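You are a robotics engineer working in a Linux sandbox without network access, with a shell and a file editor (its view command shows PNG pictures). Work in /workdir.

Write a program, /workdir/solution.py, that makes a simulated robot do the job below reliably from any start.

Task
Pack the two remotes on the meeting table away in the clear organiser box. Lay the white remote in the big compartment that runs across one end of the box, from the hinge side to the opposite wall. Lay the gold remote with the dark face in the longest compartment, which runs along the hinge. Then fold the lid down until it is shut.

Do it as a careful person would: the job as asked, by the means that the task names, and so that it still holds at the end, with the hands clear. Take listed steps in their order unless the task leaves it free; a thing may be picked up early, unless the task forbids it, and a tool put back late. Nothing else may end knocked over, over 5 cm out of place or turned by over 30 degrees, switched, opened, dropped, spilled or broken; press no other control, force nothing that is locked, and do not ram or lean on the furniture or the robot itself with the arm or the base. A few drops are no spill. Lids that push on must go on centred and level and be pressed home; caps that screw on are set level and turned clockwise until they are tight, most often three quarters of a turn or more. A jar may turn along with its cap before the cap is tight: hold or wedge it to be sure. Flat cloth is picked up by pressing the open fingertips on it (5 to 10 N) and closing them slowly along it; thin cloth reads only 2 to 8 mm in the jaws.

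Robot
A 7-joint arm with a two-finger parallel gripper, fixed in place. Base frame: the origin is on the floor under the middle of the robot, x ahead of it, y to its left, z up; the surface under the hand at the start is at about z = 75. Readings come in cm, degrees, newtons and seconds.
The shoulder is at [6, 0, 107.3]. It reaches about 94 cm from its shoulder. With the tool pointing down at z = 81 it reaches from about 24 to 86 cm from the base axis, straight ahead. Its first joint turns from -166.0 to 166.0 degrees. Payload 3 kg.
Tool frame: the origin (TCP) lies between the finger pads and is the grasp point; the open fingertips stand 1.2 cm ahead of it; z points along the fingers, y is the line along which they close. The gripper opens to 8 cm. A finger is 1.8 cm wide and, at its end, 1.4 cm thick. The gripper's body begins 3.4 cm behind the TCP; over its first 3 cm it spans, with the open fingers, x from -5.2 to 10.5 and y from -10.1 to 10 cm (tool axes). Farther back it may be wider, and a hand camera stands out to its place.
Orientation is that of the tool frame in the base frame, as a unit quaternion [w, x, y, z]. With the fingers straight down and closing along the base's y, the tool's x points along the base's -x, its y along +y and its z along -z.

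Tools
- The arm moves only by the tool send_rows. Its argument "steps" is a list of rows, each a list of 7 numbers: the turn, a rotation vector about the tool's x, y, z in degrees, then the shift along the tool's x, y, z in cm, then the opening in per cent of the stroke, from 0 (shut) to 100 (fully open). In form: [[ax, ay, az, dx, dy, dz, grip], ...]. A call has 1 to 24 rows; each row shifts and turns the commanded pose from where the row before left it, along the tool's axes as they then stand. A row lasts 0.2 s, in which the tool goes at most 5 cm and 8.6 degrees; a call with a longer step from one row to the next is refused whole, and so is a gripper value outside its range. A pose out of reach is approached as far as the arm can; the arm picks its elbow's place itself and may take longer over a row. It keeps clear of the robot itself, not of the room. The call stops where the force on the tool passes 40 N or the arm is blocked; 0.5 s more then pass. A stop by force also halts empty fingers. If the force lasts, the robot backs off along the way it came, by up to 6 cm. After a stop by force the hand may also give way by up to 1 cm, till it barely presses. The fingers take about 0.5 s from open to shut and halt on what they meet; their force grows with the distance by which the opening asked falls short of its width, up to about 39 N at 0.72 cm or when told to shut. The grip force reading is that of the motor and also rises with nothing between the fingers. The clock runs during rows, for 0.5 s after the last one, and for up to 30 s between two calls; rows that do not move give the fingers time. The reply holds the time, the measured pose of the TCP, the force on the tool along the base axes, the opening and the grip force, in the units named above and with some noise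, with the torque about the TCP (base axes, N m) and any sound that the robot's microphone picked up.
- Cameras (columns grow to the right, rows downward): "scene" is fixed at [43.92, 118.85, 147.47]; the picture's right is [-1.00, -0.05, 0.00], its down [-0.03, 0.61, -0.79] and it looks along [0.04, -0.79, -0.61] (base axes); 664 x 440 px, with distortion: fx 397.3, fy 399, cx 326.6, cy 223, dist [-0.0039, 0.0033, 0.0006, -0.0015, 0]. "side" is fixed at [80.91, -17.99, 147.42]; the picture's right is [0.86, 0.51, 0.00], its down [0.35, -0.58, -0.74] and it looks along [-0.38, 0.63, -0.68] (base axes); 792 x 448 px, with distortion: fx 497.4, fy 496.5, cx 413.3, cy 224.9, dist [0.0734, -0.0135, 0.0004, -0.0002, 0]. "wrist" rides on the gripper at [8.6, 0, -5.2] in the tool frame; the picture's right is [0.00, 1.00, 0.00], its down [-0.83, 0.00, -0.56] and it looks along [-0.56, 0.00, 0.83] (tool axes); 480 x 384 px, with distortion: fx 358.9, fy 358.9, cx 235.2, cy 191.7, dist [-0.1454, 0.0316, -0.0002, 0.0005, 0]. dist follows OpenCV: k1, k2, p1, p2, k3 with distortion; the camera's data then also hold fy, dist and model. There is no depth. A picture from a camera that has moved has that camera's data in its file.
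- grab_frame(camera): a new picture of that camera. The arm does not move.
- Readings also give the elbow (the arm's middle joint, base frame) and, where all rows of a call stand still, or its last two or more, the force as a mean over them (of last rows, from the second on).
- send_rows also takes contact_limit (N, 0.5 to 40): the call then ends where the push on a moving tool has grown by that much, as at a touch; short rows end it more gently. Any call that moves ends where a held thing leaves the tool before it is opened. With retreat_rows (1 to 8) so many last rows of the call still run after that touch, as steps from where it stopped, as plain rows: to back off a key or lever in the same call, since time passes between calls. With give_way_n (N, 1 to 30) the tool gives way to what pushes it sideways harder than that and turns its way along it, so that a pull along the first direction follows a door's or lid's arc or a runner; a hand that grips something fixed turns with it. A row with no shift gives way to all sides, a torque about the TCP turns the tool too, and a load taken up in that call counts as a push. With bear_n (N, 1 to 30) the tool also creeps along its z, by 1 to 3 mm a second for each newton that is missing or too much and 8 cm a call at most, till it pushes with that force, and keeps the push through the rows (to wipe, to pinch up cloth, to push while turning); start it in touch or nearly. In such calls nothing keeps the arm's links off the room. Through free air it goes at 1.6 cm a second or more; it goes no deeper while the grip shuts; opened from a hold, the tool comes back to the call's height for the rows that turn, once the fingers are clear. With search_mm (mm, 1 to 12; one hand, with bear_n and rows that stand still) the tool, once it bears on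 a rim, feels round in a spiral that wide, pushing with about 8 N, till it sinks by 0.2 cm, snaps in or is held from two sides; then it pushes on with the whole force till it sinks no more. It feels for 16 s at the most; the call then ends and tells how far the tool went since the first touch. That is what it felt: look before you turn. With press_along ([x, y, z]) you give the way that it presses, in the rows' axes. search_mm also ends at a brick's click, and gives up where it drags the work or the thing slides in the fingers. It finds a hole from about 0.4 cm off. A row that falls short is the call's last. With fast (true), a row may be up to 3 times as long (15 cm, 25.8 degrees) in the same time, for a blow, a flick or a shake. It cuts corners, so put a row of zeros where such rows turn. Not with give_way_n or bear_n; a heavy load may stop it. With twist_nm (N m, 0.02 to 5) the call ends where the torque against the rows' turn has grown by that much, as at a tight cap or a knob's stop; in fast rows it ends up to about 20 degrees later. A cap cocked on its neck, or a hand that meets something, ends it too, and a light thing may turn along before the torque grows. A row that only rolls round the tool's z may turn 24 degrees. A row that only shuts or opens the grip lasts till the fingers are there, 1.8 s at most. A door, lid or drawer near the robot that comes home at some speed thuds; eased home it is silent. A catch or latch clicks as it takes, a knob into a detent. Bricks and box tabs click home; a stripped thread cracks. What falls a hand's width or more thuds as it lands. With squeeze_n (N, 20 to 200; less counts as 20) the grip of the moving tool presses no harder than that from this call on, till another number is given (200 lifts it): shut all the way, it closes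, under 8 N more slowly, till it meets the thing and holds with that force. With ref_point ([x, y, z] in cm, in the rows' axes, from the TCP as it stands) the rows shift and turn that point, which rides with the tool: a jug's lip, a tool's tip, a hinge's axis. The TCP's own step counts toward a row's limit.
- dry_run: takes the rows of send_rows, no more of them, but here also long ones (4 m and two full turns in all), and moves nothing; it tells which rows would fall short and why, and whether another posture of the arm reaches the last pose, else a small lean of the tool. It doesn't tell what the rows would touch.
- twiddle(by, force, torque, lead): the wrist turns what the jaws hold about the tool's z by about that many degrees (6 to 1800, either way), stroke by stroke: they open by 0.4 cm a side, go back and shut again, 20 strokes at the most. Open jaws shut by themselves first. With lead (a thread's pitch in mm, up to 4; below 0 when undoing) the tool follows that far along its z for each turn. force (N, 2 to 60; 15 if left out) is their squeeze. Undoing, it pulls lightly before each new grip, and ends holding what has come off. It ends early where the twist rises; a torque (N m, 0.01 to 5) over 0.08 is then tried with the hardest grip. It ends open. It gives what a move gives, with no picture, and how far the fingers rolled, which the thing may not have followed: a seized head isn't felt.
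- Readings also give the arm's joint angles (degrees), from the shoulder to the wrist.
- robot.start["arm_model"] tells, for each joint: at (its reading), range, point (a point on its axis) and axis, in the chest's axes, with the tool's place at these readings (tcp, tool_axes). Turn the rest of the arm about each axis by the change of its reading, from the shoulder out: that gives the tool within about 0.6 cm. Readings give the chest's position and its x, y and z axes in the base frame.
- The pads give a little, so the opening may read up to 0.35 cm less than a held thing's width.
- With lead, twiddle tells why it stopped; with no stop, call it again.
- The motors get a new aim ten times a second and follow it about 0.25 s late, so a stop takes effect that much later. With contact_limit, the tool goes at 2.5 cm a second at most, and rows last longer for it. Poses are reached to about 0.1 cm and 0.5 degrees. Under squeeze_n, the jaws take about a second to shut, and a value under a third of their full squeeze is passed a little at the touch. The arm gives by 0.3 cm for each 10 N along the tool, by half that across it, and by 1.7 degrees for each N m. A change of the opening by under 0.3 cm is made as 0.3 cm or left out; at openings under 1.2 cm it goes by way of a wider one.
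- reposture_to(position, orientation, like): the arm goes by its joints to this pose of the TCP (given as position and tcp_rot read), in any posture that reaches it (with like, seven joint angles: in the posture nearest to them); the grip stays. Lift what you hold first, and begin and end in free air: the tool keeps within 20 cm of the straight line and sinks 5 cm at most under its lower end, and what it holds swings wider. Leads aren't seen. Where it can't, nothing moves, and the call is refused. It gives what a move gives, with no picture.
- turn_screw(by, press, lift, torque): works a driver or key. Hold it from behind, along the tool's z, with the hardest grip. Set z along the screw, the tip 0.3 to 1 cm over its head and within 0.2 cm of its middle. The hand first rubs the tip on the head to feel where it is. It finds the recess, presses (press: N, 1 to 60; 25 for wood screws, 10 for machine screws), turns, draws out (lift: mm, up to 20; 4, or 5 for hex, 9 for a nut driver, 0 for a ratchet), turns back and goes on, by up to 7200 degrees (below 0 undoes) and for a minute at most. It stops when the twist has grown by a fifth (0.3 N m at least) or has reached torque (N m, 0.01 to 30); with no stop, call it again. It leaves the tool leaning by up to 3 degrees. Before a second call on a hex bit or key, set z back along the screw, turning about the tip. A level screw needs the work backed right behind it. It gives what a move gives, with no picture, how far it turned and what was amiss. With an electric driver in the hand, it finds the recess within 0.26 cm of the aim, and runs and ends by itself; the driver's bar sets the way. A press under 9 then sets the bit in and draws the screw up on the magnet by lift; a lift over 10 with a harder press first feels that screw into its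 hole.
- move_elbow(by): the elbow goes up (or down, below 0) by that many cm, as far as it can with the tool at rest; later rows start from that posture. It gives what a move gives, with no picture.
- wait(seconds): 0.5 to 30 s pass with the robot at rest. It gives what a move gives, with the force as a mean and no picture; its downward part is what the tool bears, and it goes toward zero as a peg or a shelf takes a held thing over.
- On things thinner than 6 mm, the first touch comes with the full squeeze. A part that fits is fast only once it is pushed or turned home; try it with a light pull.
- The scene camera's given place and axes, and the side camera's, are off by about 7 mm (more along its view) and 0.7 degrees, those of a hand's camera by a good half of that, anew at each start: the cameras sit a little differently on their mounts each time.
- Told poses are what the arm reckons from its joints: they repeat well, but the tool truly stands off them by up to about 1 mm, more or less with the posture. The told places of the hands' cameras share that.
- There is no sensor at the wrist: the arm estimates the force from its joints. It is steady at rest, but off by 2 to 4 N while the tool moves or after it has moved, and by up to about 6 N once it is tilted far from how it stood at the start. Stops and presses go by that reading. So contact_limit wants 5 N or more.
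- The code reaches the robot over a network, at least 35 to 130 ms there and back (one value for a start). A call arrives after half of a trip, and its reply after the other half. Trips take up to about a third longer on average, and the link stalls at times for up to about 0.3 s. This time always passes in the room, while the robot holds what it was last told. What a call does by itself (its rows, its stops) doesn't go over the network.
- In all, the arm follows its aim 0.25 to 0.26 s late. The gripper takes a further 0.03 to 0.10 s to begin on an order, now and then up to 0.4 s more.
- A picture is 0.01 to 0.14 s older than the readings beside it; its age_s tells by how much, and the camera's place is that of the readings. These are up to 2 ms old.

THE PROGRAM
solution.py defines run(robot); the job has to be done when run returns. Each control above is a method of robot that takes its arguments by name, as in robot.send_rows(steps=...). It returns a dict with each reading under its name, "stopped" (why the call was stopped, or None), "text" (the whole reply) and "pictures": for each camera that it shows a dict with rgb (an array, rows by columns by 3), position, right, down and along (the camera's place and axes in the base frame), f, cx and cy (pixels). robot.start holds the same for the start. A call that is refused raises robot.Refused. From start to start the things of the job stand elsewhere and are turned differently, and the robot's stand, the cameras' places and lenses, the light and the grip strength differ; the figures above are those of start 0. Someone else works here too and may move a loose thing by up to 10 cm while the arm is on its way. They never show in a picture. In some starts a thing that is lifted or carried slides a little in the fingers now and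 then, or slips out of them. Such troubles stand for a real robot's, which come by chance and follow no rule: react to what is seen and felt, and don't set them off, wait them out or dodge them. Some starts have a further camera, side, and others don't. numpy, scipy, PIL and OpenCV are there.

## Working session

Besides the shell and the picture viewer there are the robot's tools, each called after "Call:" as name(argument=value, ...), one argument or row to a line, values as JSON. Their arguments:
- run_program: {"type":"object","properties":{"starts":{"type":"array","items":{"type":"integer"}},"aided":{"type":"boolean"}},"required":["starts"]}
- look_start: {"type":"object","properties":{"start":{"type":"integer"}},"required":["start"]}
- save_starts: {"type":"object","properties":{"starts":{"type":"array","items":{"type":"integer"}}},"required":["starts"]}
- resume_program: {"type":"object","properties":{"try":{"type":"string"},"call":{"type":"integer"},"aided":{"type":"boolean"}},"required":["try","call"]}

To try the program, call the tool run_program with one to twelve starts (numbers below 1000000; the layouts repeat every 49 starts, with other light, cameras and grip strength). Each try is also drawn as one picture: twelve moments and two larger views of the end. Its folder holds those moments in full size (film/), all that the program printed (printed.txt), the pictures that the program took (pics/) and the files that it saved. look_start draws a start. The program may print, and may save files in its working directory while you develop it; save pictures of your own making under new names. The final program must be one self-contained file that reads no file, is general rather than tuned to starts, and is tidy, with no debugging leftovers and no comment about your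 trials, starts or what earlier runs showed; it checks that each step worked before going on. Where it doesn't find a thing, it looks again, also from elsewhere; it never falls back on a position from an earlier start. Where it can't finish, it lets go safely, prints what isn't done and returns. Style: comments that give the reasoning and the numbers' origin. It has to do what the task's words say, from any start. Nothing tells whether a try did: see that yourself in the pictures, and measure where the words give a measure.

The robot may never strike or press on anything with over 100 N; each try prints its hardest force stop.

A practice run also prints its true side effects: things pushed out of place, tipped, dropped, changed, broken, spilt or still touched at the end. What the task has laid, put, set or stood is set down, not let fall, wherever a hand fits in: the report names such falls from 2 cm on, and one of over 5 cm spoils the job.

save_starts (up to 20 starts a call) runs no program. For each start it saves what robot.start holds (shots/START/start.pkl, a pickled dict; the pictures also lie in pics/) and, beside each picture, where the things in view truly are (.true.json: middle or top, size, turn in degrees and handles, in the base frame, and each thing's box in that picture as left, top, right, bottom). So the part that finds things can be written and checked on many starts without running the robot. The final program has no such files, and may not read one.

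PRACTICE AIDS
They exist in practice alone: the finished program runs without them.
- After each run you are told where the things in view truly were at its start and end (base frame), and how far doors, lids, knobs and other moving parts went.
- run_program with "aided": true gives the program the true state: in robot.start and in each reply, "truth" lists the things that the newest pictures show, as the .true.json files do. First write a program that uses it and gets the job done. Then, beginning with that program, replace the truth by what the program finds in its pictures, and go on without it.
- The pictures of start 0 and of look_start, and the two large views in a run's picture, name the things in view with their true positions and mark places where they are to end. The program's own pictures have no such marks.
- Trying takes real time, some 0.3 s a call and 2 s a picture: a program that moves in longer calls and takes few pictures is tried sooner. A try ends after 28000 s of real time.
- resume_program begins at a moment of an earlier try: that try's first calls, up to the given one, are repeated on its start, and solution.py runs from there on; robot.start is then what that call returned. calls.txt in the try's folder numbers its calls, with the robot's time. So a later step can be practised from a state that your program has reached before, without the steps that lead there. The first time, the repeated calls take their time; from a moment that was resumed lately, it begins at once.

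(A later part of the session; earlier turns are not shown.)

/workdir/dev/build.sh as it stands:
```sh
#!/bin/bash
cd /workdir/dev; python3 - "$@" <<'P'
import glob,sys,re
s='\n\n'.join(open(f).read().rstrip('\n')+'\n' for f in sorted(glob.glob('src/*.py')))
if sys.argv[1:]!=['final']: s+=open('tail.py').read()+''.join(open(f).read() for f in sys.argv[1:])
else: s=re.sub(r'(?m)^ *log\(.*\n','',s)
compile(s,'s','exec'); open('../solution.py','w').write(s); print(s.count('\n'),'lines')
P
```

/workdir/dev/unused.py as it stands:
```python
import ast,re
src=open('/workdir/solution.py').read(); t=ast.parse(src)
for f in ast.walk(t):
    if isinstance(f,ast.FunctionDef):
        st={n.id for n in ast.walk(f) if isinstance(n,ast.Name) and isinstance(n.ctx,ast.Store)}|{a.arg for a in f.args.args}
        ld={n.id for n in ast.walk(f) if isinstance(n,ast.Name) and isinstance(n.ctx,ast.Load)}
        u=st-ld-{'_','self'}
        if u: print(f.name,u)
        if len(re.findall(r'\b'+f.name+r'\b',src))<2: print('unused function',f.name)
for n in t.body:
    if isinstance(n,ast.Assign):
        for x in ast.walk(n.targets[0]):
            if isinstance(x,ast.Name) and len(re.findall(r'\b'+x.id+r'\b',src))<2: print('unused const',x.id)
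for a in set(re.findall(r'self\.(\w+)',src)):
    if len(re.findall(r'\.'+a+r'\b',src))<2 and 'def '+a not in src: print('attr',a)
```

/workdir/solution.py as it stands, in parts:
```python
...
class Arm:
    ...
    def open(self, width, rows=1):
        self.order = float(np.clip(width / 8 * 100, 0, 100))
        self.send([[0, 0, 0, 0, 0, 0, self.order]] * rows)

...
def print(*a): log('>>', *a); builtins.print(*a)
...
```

Call:
run_program(
  starts=[3],
  aided=true,
)

```text
start 3: the program ran to its end; ended at 315 s after 181 calls; force stops 0; side effects: none; picture: runs/081_start3/film.png
truly, at the start (base frame, cm): white office remote middle [62.6, 61.6, 75.9], turned 95.0 degrees; organiser's left compartment top [58.7, 47.7, 75.2], turned -90.0 degrees; gold remote middle [34.9, 55.9, 75.9], turned -25.0 degrees; organiser's long back compartment top [63.2, 30.8, 75.2], turned -90.0 degrees; organiser lid middle [69.1, 36.0, 90.4], turned to 86.0 degrees (shut 0.0, open 191.0); organiser latch middle [67.0, 36.0, 101.0], turned to 26.0 degrees (shut 0.0, open 80.0); organiser box middle [58.4, 36.0, 77.7], turned -90.0 degrees
truly, at the end (base frame, cm): white office remote middle [58.8, 47.5, 76.1], turned 89.0 degrees; organiser's left compartment top [58.7, 47.7, 75.2], turned -90.0 degrees; gold remote middle [62.4, 31.6, 76.1], turned -9.0 degrees; organiser's long back compartment top [63.1, 30.9, 75.2], turned -90.0 degrees; organiser lid middle [58.6, 36.0, 81.3], turned to -0.0 degrees (shut 0.0, open 191.0); organiser latch middle [47.9, 36.0, 80.0], turned to 26.0 degrees (shut 0.0, open 80.0); organiser box middle [58.4, 36.0, 77.7], turned -90.0 degrees; timer key middle [61.0, 29.6, 77.1], slid to -0.0 (shut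 0.0, open 0.1); minus key middle [61.0, 28.4, 77.1], slid to -0.0 (shut 0.0, open 0.1); swing key middle [61.2, 31.5, 77.1], slid to -0.0 (shut 0.0, open 0.1); mode key middle [61.4, 32.6, 77.1], slid to -0.0 (shut 0.0, open 0.1); clean key middle [62.1, 29.4, 77.1], slid to -0.0 (shut 0.0, open 0.1); quiet key middle [62.2, 30.3, 77.1], slid to -0.0 (shut 0.0, open 0.1); plus key middle [62.8, 28.2, 77.1], slid to -0.0 (shut 0.0, open 0.1); fan key middle [62.6, 32.4, 77.1], slid to -0.0 (shut 0.0, open 0.1); power key middle [63.7, 32.2, 77.1], slid to -0.0 (shut 0.0, open 0.1)
truly, parts that move: organiser lid turns from 0 (shut) to 191 (open) degrees: 86 at the start, -0 to 86 on the way, -0 at the end; organiser latch turns from 0 (shut) to 80 (open) degrees: 26 at the start, 26 to 26 on the way, 26 at the end; minus key slides from 0 (shut) to 1 (open) mm: -0 at the start, -0 to -0 on the way, -0 at the end; plus key slides from 0 (shut) to 1 (open) mm: -0 at the start, -0 to -0 on the way, -0 at the end; lock key slides from 0 (shut) to 1 (open) mm: -0 at the start, -0 to -0 on the way, -0 at the end; light key slides from 0 (shut) to 1 (open) mm: -0 at the start, -0 to -0 on the way, -0 at the end; turbo key slides from 0 (shut) to 1 (open) mm: -0 at the start, -0 to -0 on the way, -0 at the end; power key slides from 0 (shut) to 1 (open) mm: -0 at the start, -0 to -0 on the way, -0 at the end
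Mishap: the fingers did not close squarely on the white remote
Mishap: stopped in row 8: the held thing left the tool; the commanded pose is now the measured one
```

```bash
cd /workdir/dev; grep -h "laying height" ../runs/0[6-8]*/log.txt | awk '{printf "%.1f\n",$3}' | sort -n | uniq -c | tr '\n' ';'; echo; grep -v "^#.* pic" ../runs/081_start3/log.txt | cut -c1-170 | grep -n -A14 "examine gold" | tail -75
```

```text
      2 1.3;      9 1.4;      5 1.5;     28 1.6;      1 1.7;      2 1.8;      2 1.9;      2 3.8;      5 3.9;     53 4.0;      1 4.2;
141:   examine gold 0.8511363 [-23.54  20.19  76.8 ]
142-   laying height 4.0110367001185665
143-#139 t250.5  open<faulty<approach<take<pack<advance n1 p[31.31, 48.72, 107.12] F[-0.9, -0.6, 1.4] w6.7 q[24, 0, 39, 118, 0, 62, 0]   
144-#141 t252.5  go<approach<take<pack<advance n6 p[36.02, 58.28, 85.66] F[-0.1, 1.1, 0.2] w6.7 q[35, 39, 31, 102, -26, 46, 14]   
145-   close look 0.84165233 0.013373337388084256 0.43111689158905575
146-#143 t254.3  take<pack<advance n5 p[37.41, 61.23, 79.35] F[0.2, 0.5, -0.2] w6.7 q[40, 50, 27, 91, -29, 46, 14]   
147-#144 t256.1  feel<take<pack<advance n6 p[37.44, 61.23, 76.38] F[-1.5, 1.0, 0.8] w6.7 q[41, 54, 26, 90, -30, 43, 14]   
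148-#145 t257.6  open<faulty<take<pack<advance n1 p[37.45, 61.22, 76.35] F[-1.5, 1.0, 0.6] w4.67 q[41, 54, 26, 90, -30, 44, 14]   
149-     lid 86.0 box [58.4 36. ] 0 | [ 0.4 11.5 76.1] 179 0 | [-23.5  19.8  75.9] 65 0
150-   grip 1.0 1.6 6.7 [ 5.54  0.   -0.46] 
151-#147 t259.3  back_off<take<pack<advance n5 p[37.47, 61.25, 83.0] F[-1.0, 0.6, -0.7] w4.67 q[39, 46, 28, 92, -27, 49, 13]   
152-     lid 86.0 box [58.4 36. ] 0 | [ 0.4 11.5 76.1] 179 0 | [-23.5  19.9  82.6] 65 0
153-   boxcheck 0.5241135954856873 0.2491627037525177
154-   boxcheck 0.5775225162506104 0.445823609828949
155-   in hand 0.99892527 [ 0. -0. -0.] [-0.    0.01  0.  ]
```

```bash
cd /workdir/dev; cat src/40_room.py; sed -n 1,40p src/20_box.py
```

```text
# ---------------------------------------------------------------- clearances

HINGE = np.array([10.35, 0, 80.3])
LIP, LIP_V = 20.4, 3.6  # the lips beside the latch: how far from the hinge, and where along v
FOLDED = 0.0
STANDING = 86.0  # the hinge's friction holds the lid only from about 84 to 89 degrees
FALLEN = 191.7  # a jolt tips it backwards, until its front edge lies on the table
DOWN = np.diag([1.0, -1.0, -1.0])  # tool pointing down, the camera towards +x
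# Middle and half sizes of each remote's compartment, and the direction of its length.
BAYS = {"white": (np.array([0.25, 11.58, 0]), (9.25, 5.0), 0),
        "gold": (np.array([4.68, -5.1, 0]), (4.8, 11.5), 90)}


def lid_frame(box, angle):
    """On the hinge, x from the lid's front edge to the hinge, z out of its top."""
    return box @ Pose(HINGE, turn([0, angle, 0]))


def lid_has_fallen(shot, box):
    """Whether both side edges of the lid show behind the box, as a step from blue-grey to wood."""
    blueness = cv2.GaussianBlur(shot.blueness, (0, 0), 1)
    within, beside = (shot.sample(blueness, lid_frame(box, FALLEN)(sheet(np.arange(-17, -2.5, 0.5), [-v, v], 0.5)))
                      for v in (16.4, 18.3))
    return (within - beside > 0.06).mean() > 0.7  # the standing lid gives at most half of that


def loop(x0, x1, y0, y1, z, step):
    """Points round a level rectangle."""
    xs, ys = (np.linspace(a, b, int(np.ceil(abs(b - a) / step)) + 1) for a, b in ((x0, x1), (y0, y1)))
    return np.r_[grid(xs, [y0, y1], [z]), grid([x0, x1], ys[1:-1], [z]).reshape(-1, 3)]


def loft(*cuts):
    """Points all over a part of the hand, given by cuts across the tool's z as
    (x from, x to, half width, distance behind the TCP).  No wall of the box fits between them."""
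    cuts = np.array(cuts, float)
    between = [np.linspace(a, b, int(np.ceil(np.abs(b - a).max())) + 1)[1:] for a, b in zip(cuts, cuts[1:])]
    return np.concatenate([loop(x0, x1, -y, y, -back, 1.0) for x0, x1, y, back in np.vstack([cuts[:1], *between])])


# The gripper's housing, a box on it, and the camera with its bracket, measured in pictures and by touch.
HOUSING = np.r_[
    loft((-1.8, 1.8, 9.2, 3.4), (-1.3, 1.3, 10.05, 4.3), (-2.3, 2.3, 9.5, 4.6), (-2.2, 2.2, 10.1, 5.6),
         (-3.2, 3.2, 9.3, 6.6), (-2.9, 2.9, 10.1, 8.6), (-3.2, 3.2, 8.2, 10.6)),
    loft((-5.2, -3, 1.8, 4.5), (-5.2, -3, 1.8, 9.3)),
    loft((3, 6, 1.7, 5)),
    loft((6.3, 6.3, 1.7, 5), (7.3, 7.3, 1.7, 3.7), (9.7, 9.7, 1.7, 5), (11.2, 11.2, 1.7, 7.3), (9, 9, 1.7, 8.8))]


def finger_points(opening):
    """The fingers, 1.4 thick at the tips, widen outwards to 2.55 at their roots."""
    zs = np.arange(1.2, -3.4, -0.35)
    thick = np.interp(-zs, [-1.2, 0.3, 2.2], [1.4, 1.45, 2.55])
    edges = [grid([-0.9, 0.9], [opening / 2, opening / 2 + t], [z]) for z, t in zip(zs, thick)]
    finger = np.concatenate(edges + [loop(-0.9, 0.9, opening / 2, opening / 2 + 1.4, 1.2, 0.5)])
    return np.r_[finger, finger * [1, -1, 1]]


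def remote_points(remote):
    x, y = remote.length / 2, remote.width / 2
    return np.r_[loop(-x, x, -y, y, 0, 0.5), loop(-x, x, -y, y, -THICK, 0.5)]


def wrist(tool):
    """The wrist's middle, 20.7 behind the TCP and 8.8 aside towards the shoulder; and that way."""
    z = tool.R[..., 2]
    back = tool.p - 20.7 * z
    inward = SHOULDER - back
    inward = unit(inward - z * (inward * z).sum(axis=-1, keepdims=True))
    return back + 8.8 * inward, inward


def heading(tool):
    """The hand's roll on the wrist: 0 with the camera towards the robot."""
    inward, x = wrist(tool)[1], tool.R[..., 0]
    sine = (np.cross(x, inward) * tool.R[..., 2]).sum(axis=-1)
    return wrap(np.degrees(np.arctan2(sine, (x * inward).sum(axis=-1))) - 45) + 45


def aimed(p, z, roll):
    """The tool at p, pointing along z, with the given heading."""
    x = turn(-z * roll) @ wrist(Pose(p, np.c_[z, z, z]))[1]
    return Pose(p, np.c_[x, np.cross(z, x), z])


def stretch(tool):
    return np.linalg.norm(wrist(tool)[0] - SHOULDER, axis=-1)


def overreach(tool):
    """Above 0 where the arm can't take a pose.  By its joint ranges the wrist gets from
    20 to 71.9 from the shoulder, and the heading from -119 to 209."""
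    span = stretch(tool)
    return np.max([span - 71.4, 21 - span, (np.abs(heading(tool) - 45) - 155) / 5], axis=0)


def within_reach(tool):
    """The same pose, shifted level towards or away from the shoulder as far as needed."""
    outward = unit((tool.p - SHOULDER) * [1, 1, 0])
    for _ in range(5):
        tool = tool.moved(outward * (np.clip(stretch(tool), 23, 71) - stretch(tool)))
    return tool


def arm_points(tool):
    """Middles of balls of radius 5.5 that cover wrist and forearm, with the elbow up."""
    joint = wrist(tool)[0]
    way = unit(SHOULDER - joint)
    span = np.clip(np.linalg.norm(SHOULDER - joint, axis=-1, keepdims=True), 20, 72)
    cosine = (span ** 2 + 39.3 ** 2 - 32.7 ** 2) / (2 * span * 39.3)  # forearm and upper arm
    forearm = way * cosine + unit(UP - way * way[:, 2:]) * np.sqrt(np.maximum(1 - cosine ** 2, 0))
    hand = tool([[0, 0, -14], [0, -4, -14], [0, 0, -18], [0, 0, -22]])
    return np.concatenate([hand, joint[:, None] + forearm[:, None] * np.c_[[0, 5, 10, 16, 22]]], axis=1)


def prism(side, z, low, high):
    """Distance from a body that spans low to high in z and whose outline is side away."""
    return beyond(side, np.maximum(z - high, low - z))


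class Room:
    """What is known to stand on the table."""

    lid_top = 1.45

    def __init__(self, box, lid):
        self.box, self.lid = box, lid
        self.remotes = {}

    def with_lid(self, lid):
        room = Room(self.box, lid)
        room.remotes = self.remotes
        return room

    def box_gap(self, points):
        q = self.box.local(points)
        side = np.minimum(np.abs(outside(q - BOX_MIDDLE, BOX_HALF, 2)) - 0.25, off_dividers(q) - 0.08)
        return prism(side, q[..., 2], 0, RIM + 0.05)

    def lid_gap(self, points):
        """The lid is a tray; a hand touches its inside 0.9 behind the plane of its edge.

        Its thin wall can pass between the hand's points, and the least push on it far from
        the hinge tips the lid; so the wall counts as nearer, by 0.6 at the front edge.
        """
        q = lid_frame(self.box, self.lid).local(points)
        side = outside(q - [-10.1, 0, 0], (9.75, 17.2), 2)
        latch = outside(q - [-20.4, 0, 0], (0.8, 2.2), 0)
        wall = prism(np.abs(side + 0.15) - 0.15, q[..., 2], 0, 1.45) + 0.03 * np.clip(q[..., 0], -20, 0)
        return np.min([prism(side, q[..., 2], 0.9, self.lid_top), prism(latch, q[..., 2], -2.2, 1), wall], axis=0)

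    def remote_gap(self, points, but=None):
        gap = np.full(points.shape[:-1], np.inf)
        for remote in (WHITE, GOLD):
            if remote.name in self.remotes and not (but and but.name == remote.name):
                q = self.remotes[remote.name].local(points)
                gap = np.minimum(gap, prism(outline(remote, q), q[..., 2], -THICK, 0))
        return gap

    def gap(self, points, but=None):
        lid_gap = self.lid_gap(points) - 0.2  # a touch would topple the lid
        return np.min([self.box_gap(points), lid_gap, self.remote_gap(points, but)], axis=0)

    def clearance(self, tools, opening, remote=None, held=None):
        """Least gap of hand, arm and a held remote for each of a stack of tool poses."""
        hand = tools(np.r_[HOUSING, finger_points(opening)])
        gaps = [self.gap(hand, remote), hand[:, :len(HOUSING), 2] - TABLE,
                self.gap(arm_points(tools), remote) - 5.7]
        if held is not None:
            load = tools(held(remote_points(remote)))
            # It may slide round in the fingers on the way, by up to about 9 degrees.
            droop = 0.16 * np.linalg.norm((load - tools.p[:, None])[..., :2], axis=-1, keepdims=True)
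            gaps += [self.gap(load - droop * UP, remote), load[..., 2] - TABLE + 0.5]
        return np.concatenate(gaps, axis=1).min(axis=1)


class Bay(Room):
    """The room made solid around one compartment and behind the lid, so that a search
    for a pose in it always feels which way is out."""

    lid_top = 40

    def __init__(self, room, remote):
        super().__init__(room.box, room.lid)
        self.middle, self.half, _ = BAYS[remote.name]

    def box_gap(self, points):
        q = self.box.local(points)
        return beyond(-outside(q - self.middle, self.half, 0.5), q[..., 2] - RIM - 0.05)
# ---------------------------------------------------------------- the box

# The box's measures, taken from calibrated pictures of it.
RIM = 80.44
FLOOR = 75.2
BOX_MIDDLE, BOX_HALF = np.array([0.25, 0, 0]), (9.45, 16.85)
DIVIDERS = [((-0.23, -16.3), (-0.23, 6.2)), ((-8.7, 6.52), (9.1, 6.52)),
            ((-8.7, -8.29), (-0.5, -8.29)), ((-8.7, -0.37), (-0.5, -0.37))]
RINGS = list(itertools.product((-6.01, 6.53), (-13.38, 13.43)))  # moulded in the floor
RING_RADIUS, RING_TOP = 1.36, 75.34


def off_dividers(points):
    return np.min([outside(points[..., :2] - np.add(a, b) / 2, np.subtract(b, a) / 2, 0)
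                   for a, b in DIVIDERS], axis=0)


def box_stencil(points):
    """Bright thin lines along rim and dividers; greyer inside than the wood around."""
    rim = outside(points - BOX_MIDDLE, BOX_HALF, 2)
    lines = sum(share(np.exp(-(d / 0.3) ** 2)) - share(np.exp(-(d / 0.9) ** 2))
                for d in (rim, off_dividers(points)))
    return lines, share(rim < -1) - share((rim > 1) & (rim < 4) & (points[..., 0] < 6))


def scan_box(shot, near=None):
    """Places, how well the box fits one picture at each of them, and at which yaw."""
    if near is None:
        xs, ys, yaws = np.arange(-15, 105, 0.3), np.arange(-95, 95, 0.3), np.arange(-135, 135, 2.5)
    else:
        xs, ys = near.p[:2, None] + np.arange(-33, 33, 0.3)
        yaws = near.yaw + np.arange(-40, 41, 2.0)
    area = sheet(xs, ys, RIM)
    blue, grey = shot.sample(shot.tone[..., 2].copy(), area), shot.sample(shot.blueness, area)
    lines = np.tanh((blue - smooth(blue, 2.5)) / 0.04)
    grey = np.tanh((grey - np.nanmedian(grey)) / 0.2) * 0.3
    return (area * [1, 1, 0], *scan(area, [lines, grey], box_stencil, 23, yaws))


def spot_box(shot, near=None):
```

```bash
cd /workdir/dev; for r in 081_start3 079_start248 080_start248; do echo == $r; grep -v "^#.* pic" ../runs/$r/log.txt | cut -c1-170 | awk '/laying height 4/{f=1} f' | grep -v boxcheck | sed -n '10,26p'; done
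```

```text
== 081_start3
#147 t259.3  back_off<take<pack<advance n5 p[37.47, 61.25, 83.0] F[-1.0, 0.6, -0.7] w4.67 q[39, 46, 28, 92, -27, 49, 13]   
     lid 86.0 box [58.4 36. ] 0 | [ 0.4 11.5 76.1] 179 0 | [-23.5  19.9  82.6] 65 0
   in hand 0.99892527 [ 0. -0. -0.] [-0.    0.01  0.  ]
#152 t264.7  go<pack<advance n14 p[58.55, 33.2, 90.53] F[0.2, 1.3, -0.6] w4.67 q[51, 28, -31, 125, -65, -21, 18]   
     lid 86.0 box [58.4 36. ] 0 | [ 0.4 11.5 76.1] 179 0 | [-0.1 -7.9 87.5] 72 39
#153 t266.3  go<pack<advance n5 p[61.61, 36.21, 89.42] F[-0.8, 2.2, 0.0] w4.67 q[37, 32, -15, 114, -74, -14, 25]   
     lid 86.0 box [58.4 36. ] 0 | [ 0.4 11.5 76.1] 179 0 | [ 2.9 -4.9 86.4] 72 39
   in hand 0.9239172 [ 0.03 -0.   -0.04] [ 0.   -0.66  0.  ]
#155 t269.7  feel<pack<advance n13 p[62.09, 36.17, 83.09] F[-1.1, 0.8, 0.9] w4.67 q[51, 44, -31, 112, -58, -25, 20]   
     lid 86.0 box [58.4 36. ] 0 | [ 0.4 11.5 76.1] 179 0 | [ 3.4 -4.9 80.1] 72 38
#156 t270.9  open<faulty<let_go<pack<advance n3 p[62.06, 36.2, 83.11] F[-1.5, 0.7, 1.9] w5.16 q[51, 44, -31, 112, -58, -25, 20]   
     lid 86.0 box [58.4 36. ] 0 | [ 0.4 11.5 76.1] 179 0 | [ 4.1 -4.5 76.1] 81 0
#157 t272.5  back_off<let_go<pack<advance n5 p[61.61, 36.22, 89.55] F[1.1, 0.3, -0.2] w5.16 q[34, 31, -12, 113, -77, -13, 28]   
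#159 t276.9  go<inspect n11 p[47.9, 29.08, 106.99] F[-2.2, -0.2, 0.8] w5.16 q[-28, -13, 60, 126, 13, 62, -10]   
#160 t278.6  open<faulty<inspect n1 p[47.85, 28.97, 107.0] F[-1.7, 1.2, 0.4] w7.97 q[-28, -13, 60, 126, 13, 62, -10]   
   met 0.7708333333333334 [58.63 35.96  0.  ] 0.06745444763056471
== refit_box box [58.63 35.96] 0.07 fix [-0.27 -0.13  0.14 -0.09 -0.29 -0.12] 0.0s True
== 079_start248
#74 t252.8  back_off<take<pack<advance n5 p[37.24, 61.31, 82.84] F[3.4, 1.1, -2.4] w4.64 q[53, 43, 12, 93, -12, 45, 4]   
     lid 85.9 box [58.5 35.8] 0 | [ 0.2 12.2 76.2] -180 180 | [-23.7  20.1  82.4] 65 0
   in hand 0.999445 [-0.  0.  0.] [-0.    0.07 -0.  ]
#79 t258.4  go<pack<advance n15 p[58.39, 34.66, 90.79] F[1.1, 1.3, 0.5] w4.64 q[38, 24, -12, 130, -36, -16, -14]   
     lid 85.9 box [58.5 35.8] 0 | [ 0.2 12.2 76.2] -180 180 | [-0.2 -6.3 87.7] 73 39
#80 t259.8  go<pack<advance n4 p[61.52, 34.65, 89.45] F[1.0, -0.5, -0.1] w4.64 q[30, 29, -6, 124, -39, -15, -13]   
     lid 85.9 box [58.5 35.8] 0 | [ 0.2 12.2 76.2] -180 180 | [ 3.  -6.3 86.4] 73 39
   in hand 0.97231483 [ 0.01 -0.   -0.01] [0.   0.08 0.  ]
#82 t263.1  feel<pack<advance n13 p[62.11, 34.64, 83.15] F[2.9, 1.5, -0.6] w4.64 q[36, 39, -12, 120, -34, -21, -15]   
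     lid 85.9 box [58.5 35.8] 0 | [ 0.2 12.2 76.2] -180 180 | [ 3.6 -6.3 80.1] 73 39
#83 t264.6  open<let_go<pack<advance n3 p[62.1, 34.63, 83.15] F[2.3, 0.9, 0.1] w5.24 q[36, 39, -12, 121, -34, -22, -15]   
     lid 85.9 box [58.5 35.8] 0 | [ 0.2 12.2 76.2] -180 180 | [ 4.1 -5.4 76.1] 86 0
#84 t266.1  back_off<let_go<pack<advance n5 p[61.43, 34.69, 89.52] F[4.5, 0.8, -0.2] w5.24 q[29, 28, -4, 124, -39, -14, -14]   
#86 t269.2  go<inspect n10 p[47.77, 29.11, 107.07] F[1.2, -0.2, 1.7] w5.24 q[-7, -9, 40, 126, 6, 60, -5]   
#87 t270.1  open<inspect n1 p[47.79, 29.11, 107.06] F[1.4, -0.1, 1.5] w8.0 q[-7, -8, 40, 126, 6, 60, -5]   
   met 0.71875 [58.6  35.87  0.  ] -0.06600615961752473
== refit_box box [58.6  35.87] -0.07 fix [-0.09 -0.01  0.34 -0.19 -0.19  0.  ] 0.0s True
== 080_start248
#127 t362.5  back_off<take<pack<advance n5 p[37.26, 61.27, 82.89] F[2.9, 2.7, -0.4] w4.64 q[70, 42, -8, 94, 7, 44, -7]   
     lid 85.9 box [58.5 36. ] 0 | [ 0.1 11.3 76.1] 1 0 | [-23.7  19.8  82.4] 65 0
   in hand 0.99938077 [-0. -0.  0.] [ 0.    0.06 -0.  ]
#132 t368.8  go<pack<advance n19 p[58.4, 33.22, 90.64] F[2.0, 0.0, -1.1] w4.64 q[29, 22, -1, 134, -18, -16, -32]   
     lid 85.9 box [58.5 36. ] 0 | [ 0.1 11.3 76.1] 1 0 | [-0.3 -7.9 87.5] 72 38
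#133 t370.4  go<pack<advance n5 p[61.52, 36.37, 89.41] F[3.6, -0.4, -0.9] w4.64 q[30, 29, 0, 125, -17, -12, -31]   
     lid 85.9 box [58.5 36. ] 0 | [ 0.1 11.3 76.1] 1 0 | [ 2.9 -4.8 86.3] 72 38
   in hand 0.9826274 [ 0.01  0.   -0.  ] [-0.  0. -0.]
#135 t373.7  feel<pack<advance n13 p[62.0, 36.23, 83.09] F[2.7, -0.3, 0.9] w4.64 q[33, 38, -3, 121, -16, -19, -32]   
     lid 85.9 box [58.5 36. ] 0 | [ 0.1 11.3 76.1] 1 0 | [ 3.3 -4.9 80. ] 72 38
#136 t374.9  open<let_go<pack<advance n3 p[62.0, 36.23, 83.09] F[2.6, -0.2, 1.8] w5.24 q[33, 38, -3, 121, -16, -19, -32]   
     lid 85.9 box [58.5 36. ] 0 | [ 0.1 11.3 76.1] 1 0 | [ 3.9 -4.6 76.1] 82 0
#137 t376.5  back_off<let_go<pack<advance n5 p[61.36, 36.25, 89.56] F[2.5, 0.2, 0.8] w5.24 q[31, 28, -1, 125, -17, -13, -31]   
#139 t379.7  go<inspect n11 p[47.66, 29.25, 107.01] F[3.0, 0.6, 0.1] w5.24 q[13, -7, 22, 126, 3, 60, -2]   
#140 t380.6  open<inspect n1 p[47.67, 29.25, 107.01] F[2.9, 0.6, 0.2] w8.0 q[13, -7, 22, 126, 3, 60, -2]   
   met 0.7604166666666666 [58.54 36.01  0.  ] -0.028505554964744956
== refit_box box [58.54 36.01] -0.03 fix [-0.1  -0.04  0.33 -0.19 -0.14 -0.02] 0.0s True
```

```bash
cd /workdir/dev; sed -n 130,138p ../runs/079_start248/calls.txt; cat > /tmp/mk.py <<'P'
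import sys
open('/workdir/solution.py','w').write('''
import numpy as np
from scipy.spatial.transform import Rotation
def show(r):
    print(r['t'], r['position'], r['ft_force'], r['grip_width'], r['stopped'], [(t['centre'], t['tilt'], t.get('foot_top_z')) for t in r.get('truth', []) if t['name']=='gold remote'])
def run(robot):
    r = robot.start; show(r)
    w,x,y,z = r['tcp_rot']; R = Rotation.from_quat([x,y,z,w]).as_matrix()
    d = %f
    if d:
        r = robot.send_rows(steps=[[0,0,0,*map(float,R.T@[0,0,-d]),0]], contact_limit=7); show(r)
    r = robot.send_rows(steps=[[0,0,0,0,0,0,65]]*3); show(r)
    r = robot.send_rows(steps=[[0,0,0,*map(float,R.T@[-0.1,0,1.3]),65]]*5); show(r)
''' % float(sys.argv[1]))
P
python3 /tmp/mk.py 0
```

```text
130 253.8 s grab_frame
131 254.8 s dry_run
132 258.4 s send_rows
133 259.8 s send_rows
134 259.9 s grab_frame
135 263.1 s send_rows
136 264.6 s send_rows
137 266.1 s send_rows
138 266.4 s dry_run
```

Call:
resume_program(
  try="079_start248",
  call=135,
  aided=true,
)

```text
start 248: the program ran to its end; ended at 266 s after 2 calls; force stops 0; side effects: gold remote was let fall 4 cm into its place; picture: runs/082_start248/film.png
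truly, at the start (base frame, cm): white office remote middle [62.7, 61.6, 75.9], turned 95.0 degrees; organiser's left compartment top [58.7, 47.7, 75.2], turned -90.0 degrees; gold remote middle [34.9, 55.8, 75.9], turned -25.0 degrees; organiser's long back compartment top [63.2, 30.8, 75.2], turned -90.0 degrees; organiser lid middle [69.1, 36.0, 90.4], turned to 86.0 degrees (shut 0.0, open 191.0)
truly, at the end (base frame, cm): white office remote middle [58.7, 48.0, 76.2], turned 90.0 degrees; organiser's left compartment top [58.8, 47.5, 75.2], turned -90.0 degrees; gold remote middle [62.5, 30.0, 76.1], turned -5.0 degrees; organiser's long back compartment top [63.2, 30.7, 75.2], turned -90.0 degrees; organiser lid middle [69.2, 35.8, 90.4], turned to 85.9 degrees (shut 0.0, open 191.0); organiser latch middle [67.0, 35.8, 101.0], turned to 26.0 degrees (shut 0.0, open 80.0); organiser box middle [58.5, 35.8, 77.7], turned -90.0 degrees; minus key middle [59.9, 46.5, 75.3], slid to -0.0 (shut 0.0, open 0.1); mode key middle [58.3, 47.1, 75.3], slid to -0.0 (shut 0.0, open 0.1); swing key middle [56.9, 46.7, 75.3], slid to -0.0 (shut 0.0, open 0.1); eco key middle [55.9, 46.7, 75.3], slid to -0.0 (shut 0.0, open 0.1); power key middle [59.9, 48.0, 75.3], slid to -0.0 (shut 0.0, open 0.1); battery cover middle [54.4, 48.0, 77.1], slid to 0.0 (shut 0.0, open 5.4); timer key middle [54.8, 46.7, 75.3], slid to -0.0 (shut 0.0, open 0.1); sleep key middle [56.9, 48.0, 75.3], slid to -0.0 (shut 0.0, open 0.1); quiet key middle [55.9, 48.0, 75.3], slid to -0.0 (shut 0.0, open 0.1)
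truly, parts that move: organiser lid turns from 0 (shut) to 191 (open) degrees: 86 at the start, 85.9 to 86 on the way, 85.9 at the end; organiser latch turns from 0 (shut) to 80 (open) degrees: 26 at the start, 26 to 26 on the way, 26 at the end; minus key slides from 0 (shut) to 1 (open) mm: -0 at the start, -0 to -0 on the way, -0 at the end; mode key slides from 0 (shut) to 1 (open) mm: -0 at the start, -0 to -0 on the way, -0 at the end; swing key slides from 0 (shut) to 1 (open) mm: -0 at the start, -0 to -0 on the way, -0 at the end; power key slides from 0 (shut) to 1 (open) mm: -0 at the start, -0 to -0 on the way, -0 at the end; eco key slides from 0 (shut) to 1 (open) mm: -0 at the start, -0 to -0 on the way, -0 at the end; timer key slides from 0 (shut) to 1 (open) mm: -0 at the start, -0 to -0 on the way, -0 at the end
263.1 [62.11, 34.65, 83.14] [2.9, 1.5, -0.6] 4.64 None [([62.1, 29.5, 80.1], 39, [75.2, 84.9])]
264.5 [62.04, 34.65, 83.12] [2.7, 1.1, 0.0] 5.24 None [([62.5, 30.0, 76.1], 0, [75.2, 77.0])]
266.1 [61.61, 34.6, 89.6] [3.2, 0.5, 0.0] 5.24 None [([62.5, 30.0, 76.1], 0, [75.2, 77.0])]
```

```bash
python3 /tmp/mk.py 0.3
```

```text
(no output)
```

Call:
resume_program(
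  try="079_start248",
  call=135,
  aided=true,
)

```text
start 248: the program ran to its end; ended at 267 s after 3 calls; force stops 0; side effects: gold remote was let fall 4 cm into its place; picture: runs/083_start248/film.png
truly, at the start (base frame, cm): white office remote middle [62.7, 61.6, 75.9], turned 95.0 degrees; organiser's left compartment top [58.7, 47.7, 75.2], turned -90.0 degrees; gold remote middle [34.9, 55.8, 75.9], turned -25.0 degrees; organiser's long back compartment top [63.2, 30.8, 75.2], turned -90.0 degrees; organiser lid middle [69.1, 36.0, 90.4], turned to 86.0 degrees (shut 0.0, open 191.0)
truly, at the end (base frame, cm): white office remote middle [58.7, 48.0, 76.2], turned 90.0 degrees; organiser's left compartment top [58.8, 47.5, 75.2], turned -90.0 degrees; gold remote middle [62.5, 29.8, 76.1], turned -5.0 degrees; organiser's long back compartment top [63.2, 30.7, 75.2], turned -90.0 degrees; organiser lid middle [69.2, 35.8, 90.4], turned to 86.0 degrees (shut 0.0, open 191.0); mode key middle [61.4, 30.8, 77.1], slid to -0.0 (shut 0.0, open 0.1); organiser box middle [58.5, 35.8, 77.7], turned -90.0 degrees; fan key middle [62.6, 30.7, 77.1], slid to -0.0 (shut 0.0, open 0.1); power key middle [63.7, 30.6, 77.1], slid to -0.0 (shut 0.0, open 0.1); organiser latch middle [67.0, 35.8, 101.0], turned to 26.0 degrees (shut 0.0, open 80.0); sleep key middle [62.5, 29.5, 77.1], slid to -0.0 (shut 0.0, open 0.1); quiet key middle [62.4, 28.6, 77.1], slid to -0.0 (shut 0.0, open 0.1); light key middle [63.5, 28.5, 77.1], slid to -0.0 (shut 0.0, open 0.1); lock key middle [63.5, 27.5, 77.1], slid to -0.0 (shut 0.0, open 0.1); plus key middle [63.1, 26.5, 77.1], slid to -0.0 (shut 0.0, open 0.1); battery cover middle [54.4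, 48.0, 77.1], slid to 0.0 (shut 0.0, open 5.4)
truly, parts that move: organiser lid turns from 0 (shut) to 191 (open) degrees: 86 at the start, 85.9 to 86 on the way, 86 at the end; fan key slides from 0 (shut) to 1 (open) mm: -0 at the start, -0 to -0 on the way, -0 at the end; power key slides from 0 (shut) to 1 (open) mm: -0 at the start, -0 to -0 on the way, -0 at the end; mode key slides from 0 (shut) to 1 (open) mm: -0 at the start, -0 to -0 on the way, -0 at the end; sleep key slides from 0 (shut) to 1 (open) mm: -0 at the start, -0 to -0 on the way, -0 at the end; turbo key slides from 0 (shut) to 1 (open) mm: -0 at the start, -0 to -0 on the way, -0 at the end; swing key slides from 0 (shut) to 1 (open) mm: -0 at the start, -0 to -0 on the way, -0 at the end; quiet key slides from 0 (shut) to 1 (open) mm: -0 at the start, -0 to -0 on the way, -0 at the end
263.1 [62.11, 34.65, 83.14] [2.9, 1.5, -0.6] 4.64 None [([62.1, 29.5, 80.1], 39, [75.2, 84.9])]
263.9 [62.04, 34.68, 82.99] [4.4, 2.1, 3.6] 4.64 None [([62.0, 29.5, 79.9], 39, [75.1, 84.7])]
265.8 [62.03, 34.67, 82.98] [3.6, 1.5, 0.4] 5.24 None [([62.5, 29.8, 76.1], 0, [75.2, 77.0])]
267.4 [61.53, 34.58, 89.33] [0.1, 0.3, 0.2] 5.24 None [([62.5, 29.8, 76.1], 0, [75.2, 77.0])]
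```

```bash
cd /workdir/dev; ./build.sh final && python3 unused.py; diff ../solution.py good_076.py; awk 'length>120' ../solution.py | wc -l; grep -n "log(\|truth\|pickle\|open(" ../solution.py | grep -v "arm.open\|def open"
```

```text
1802 lines
unused function __call__
unused function __matmul__
458,462d457
< def back_likeness(shot, remote, pose):
<     """How well a remote's back fits at a pose; the outline alone gives it up to 0.8 as a face."""
<     return max(fit_remote([shot], BACKS[remote.name], pose @ level(0, 0, 0, end), FLAT)[0] for end in (0, 180))
< 
< 
1411c1406
<                 if likeness > max(0.75, back_likeness(shot, remote, pose)) and self.on_table(remote, pose):
---
>                 if likeness > 0.75 and self.on_table(remote, pose):
1501,1502c1496
<         with contextlib.suppress(Mishap):  # a stop by force halts the fingers, which the opening shows
<             arm.open(0)
---
>         arm.open(0)
0
115:        self.tone = np.log(np.asarray(picture["rgb"], np.float32) + 8)
```

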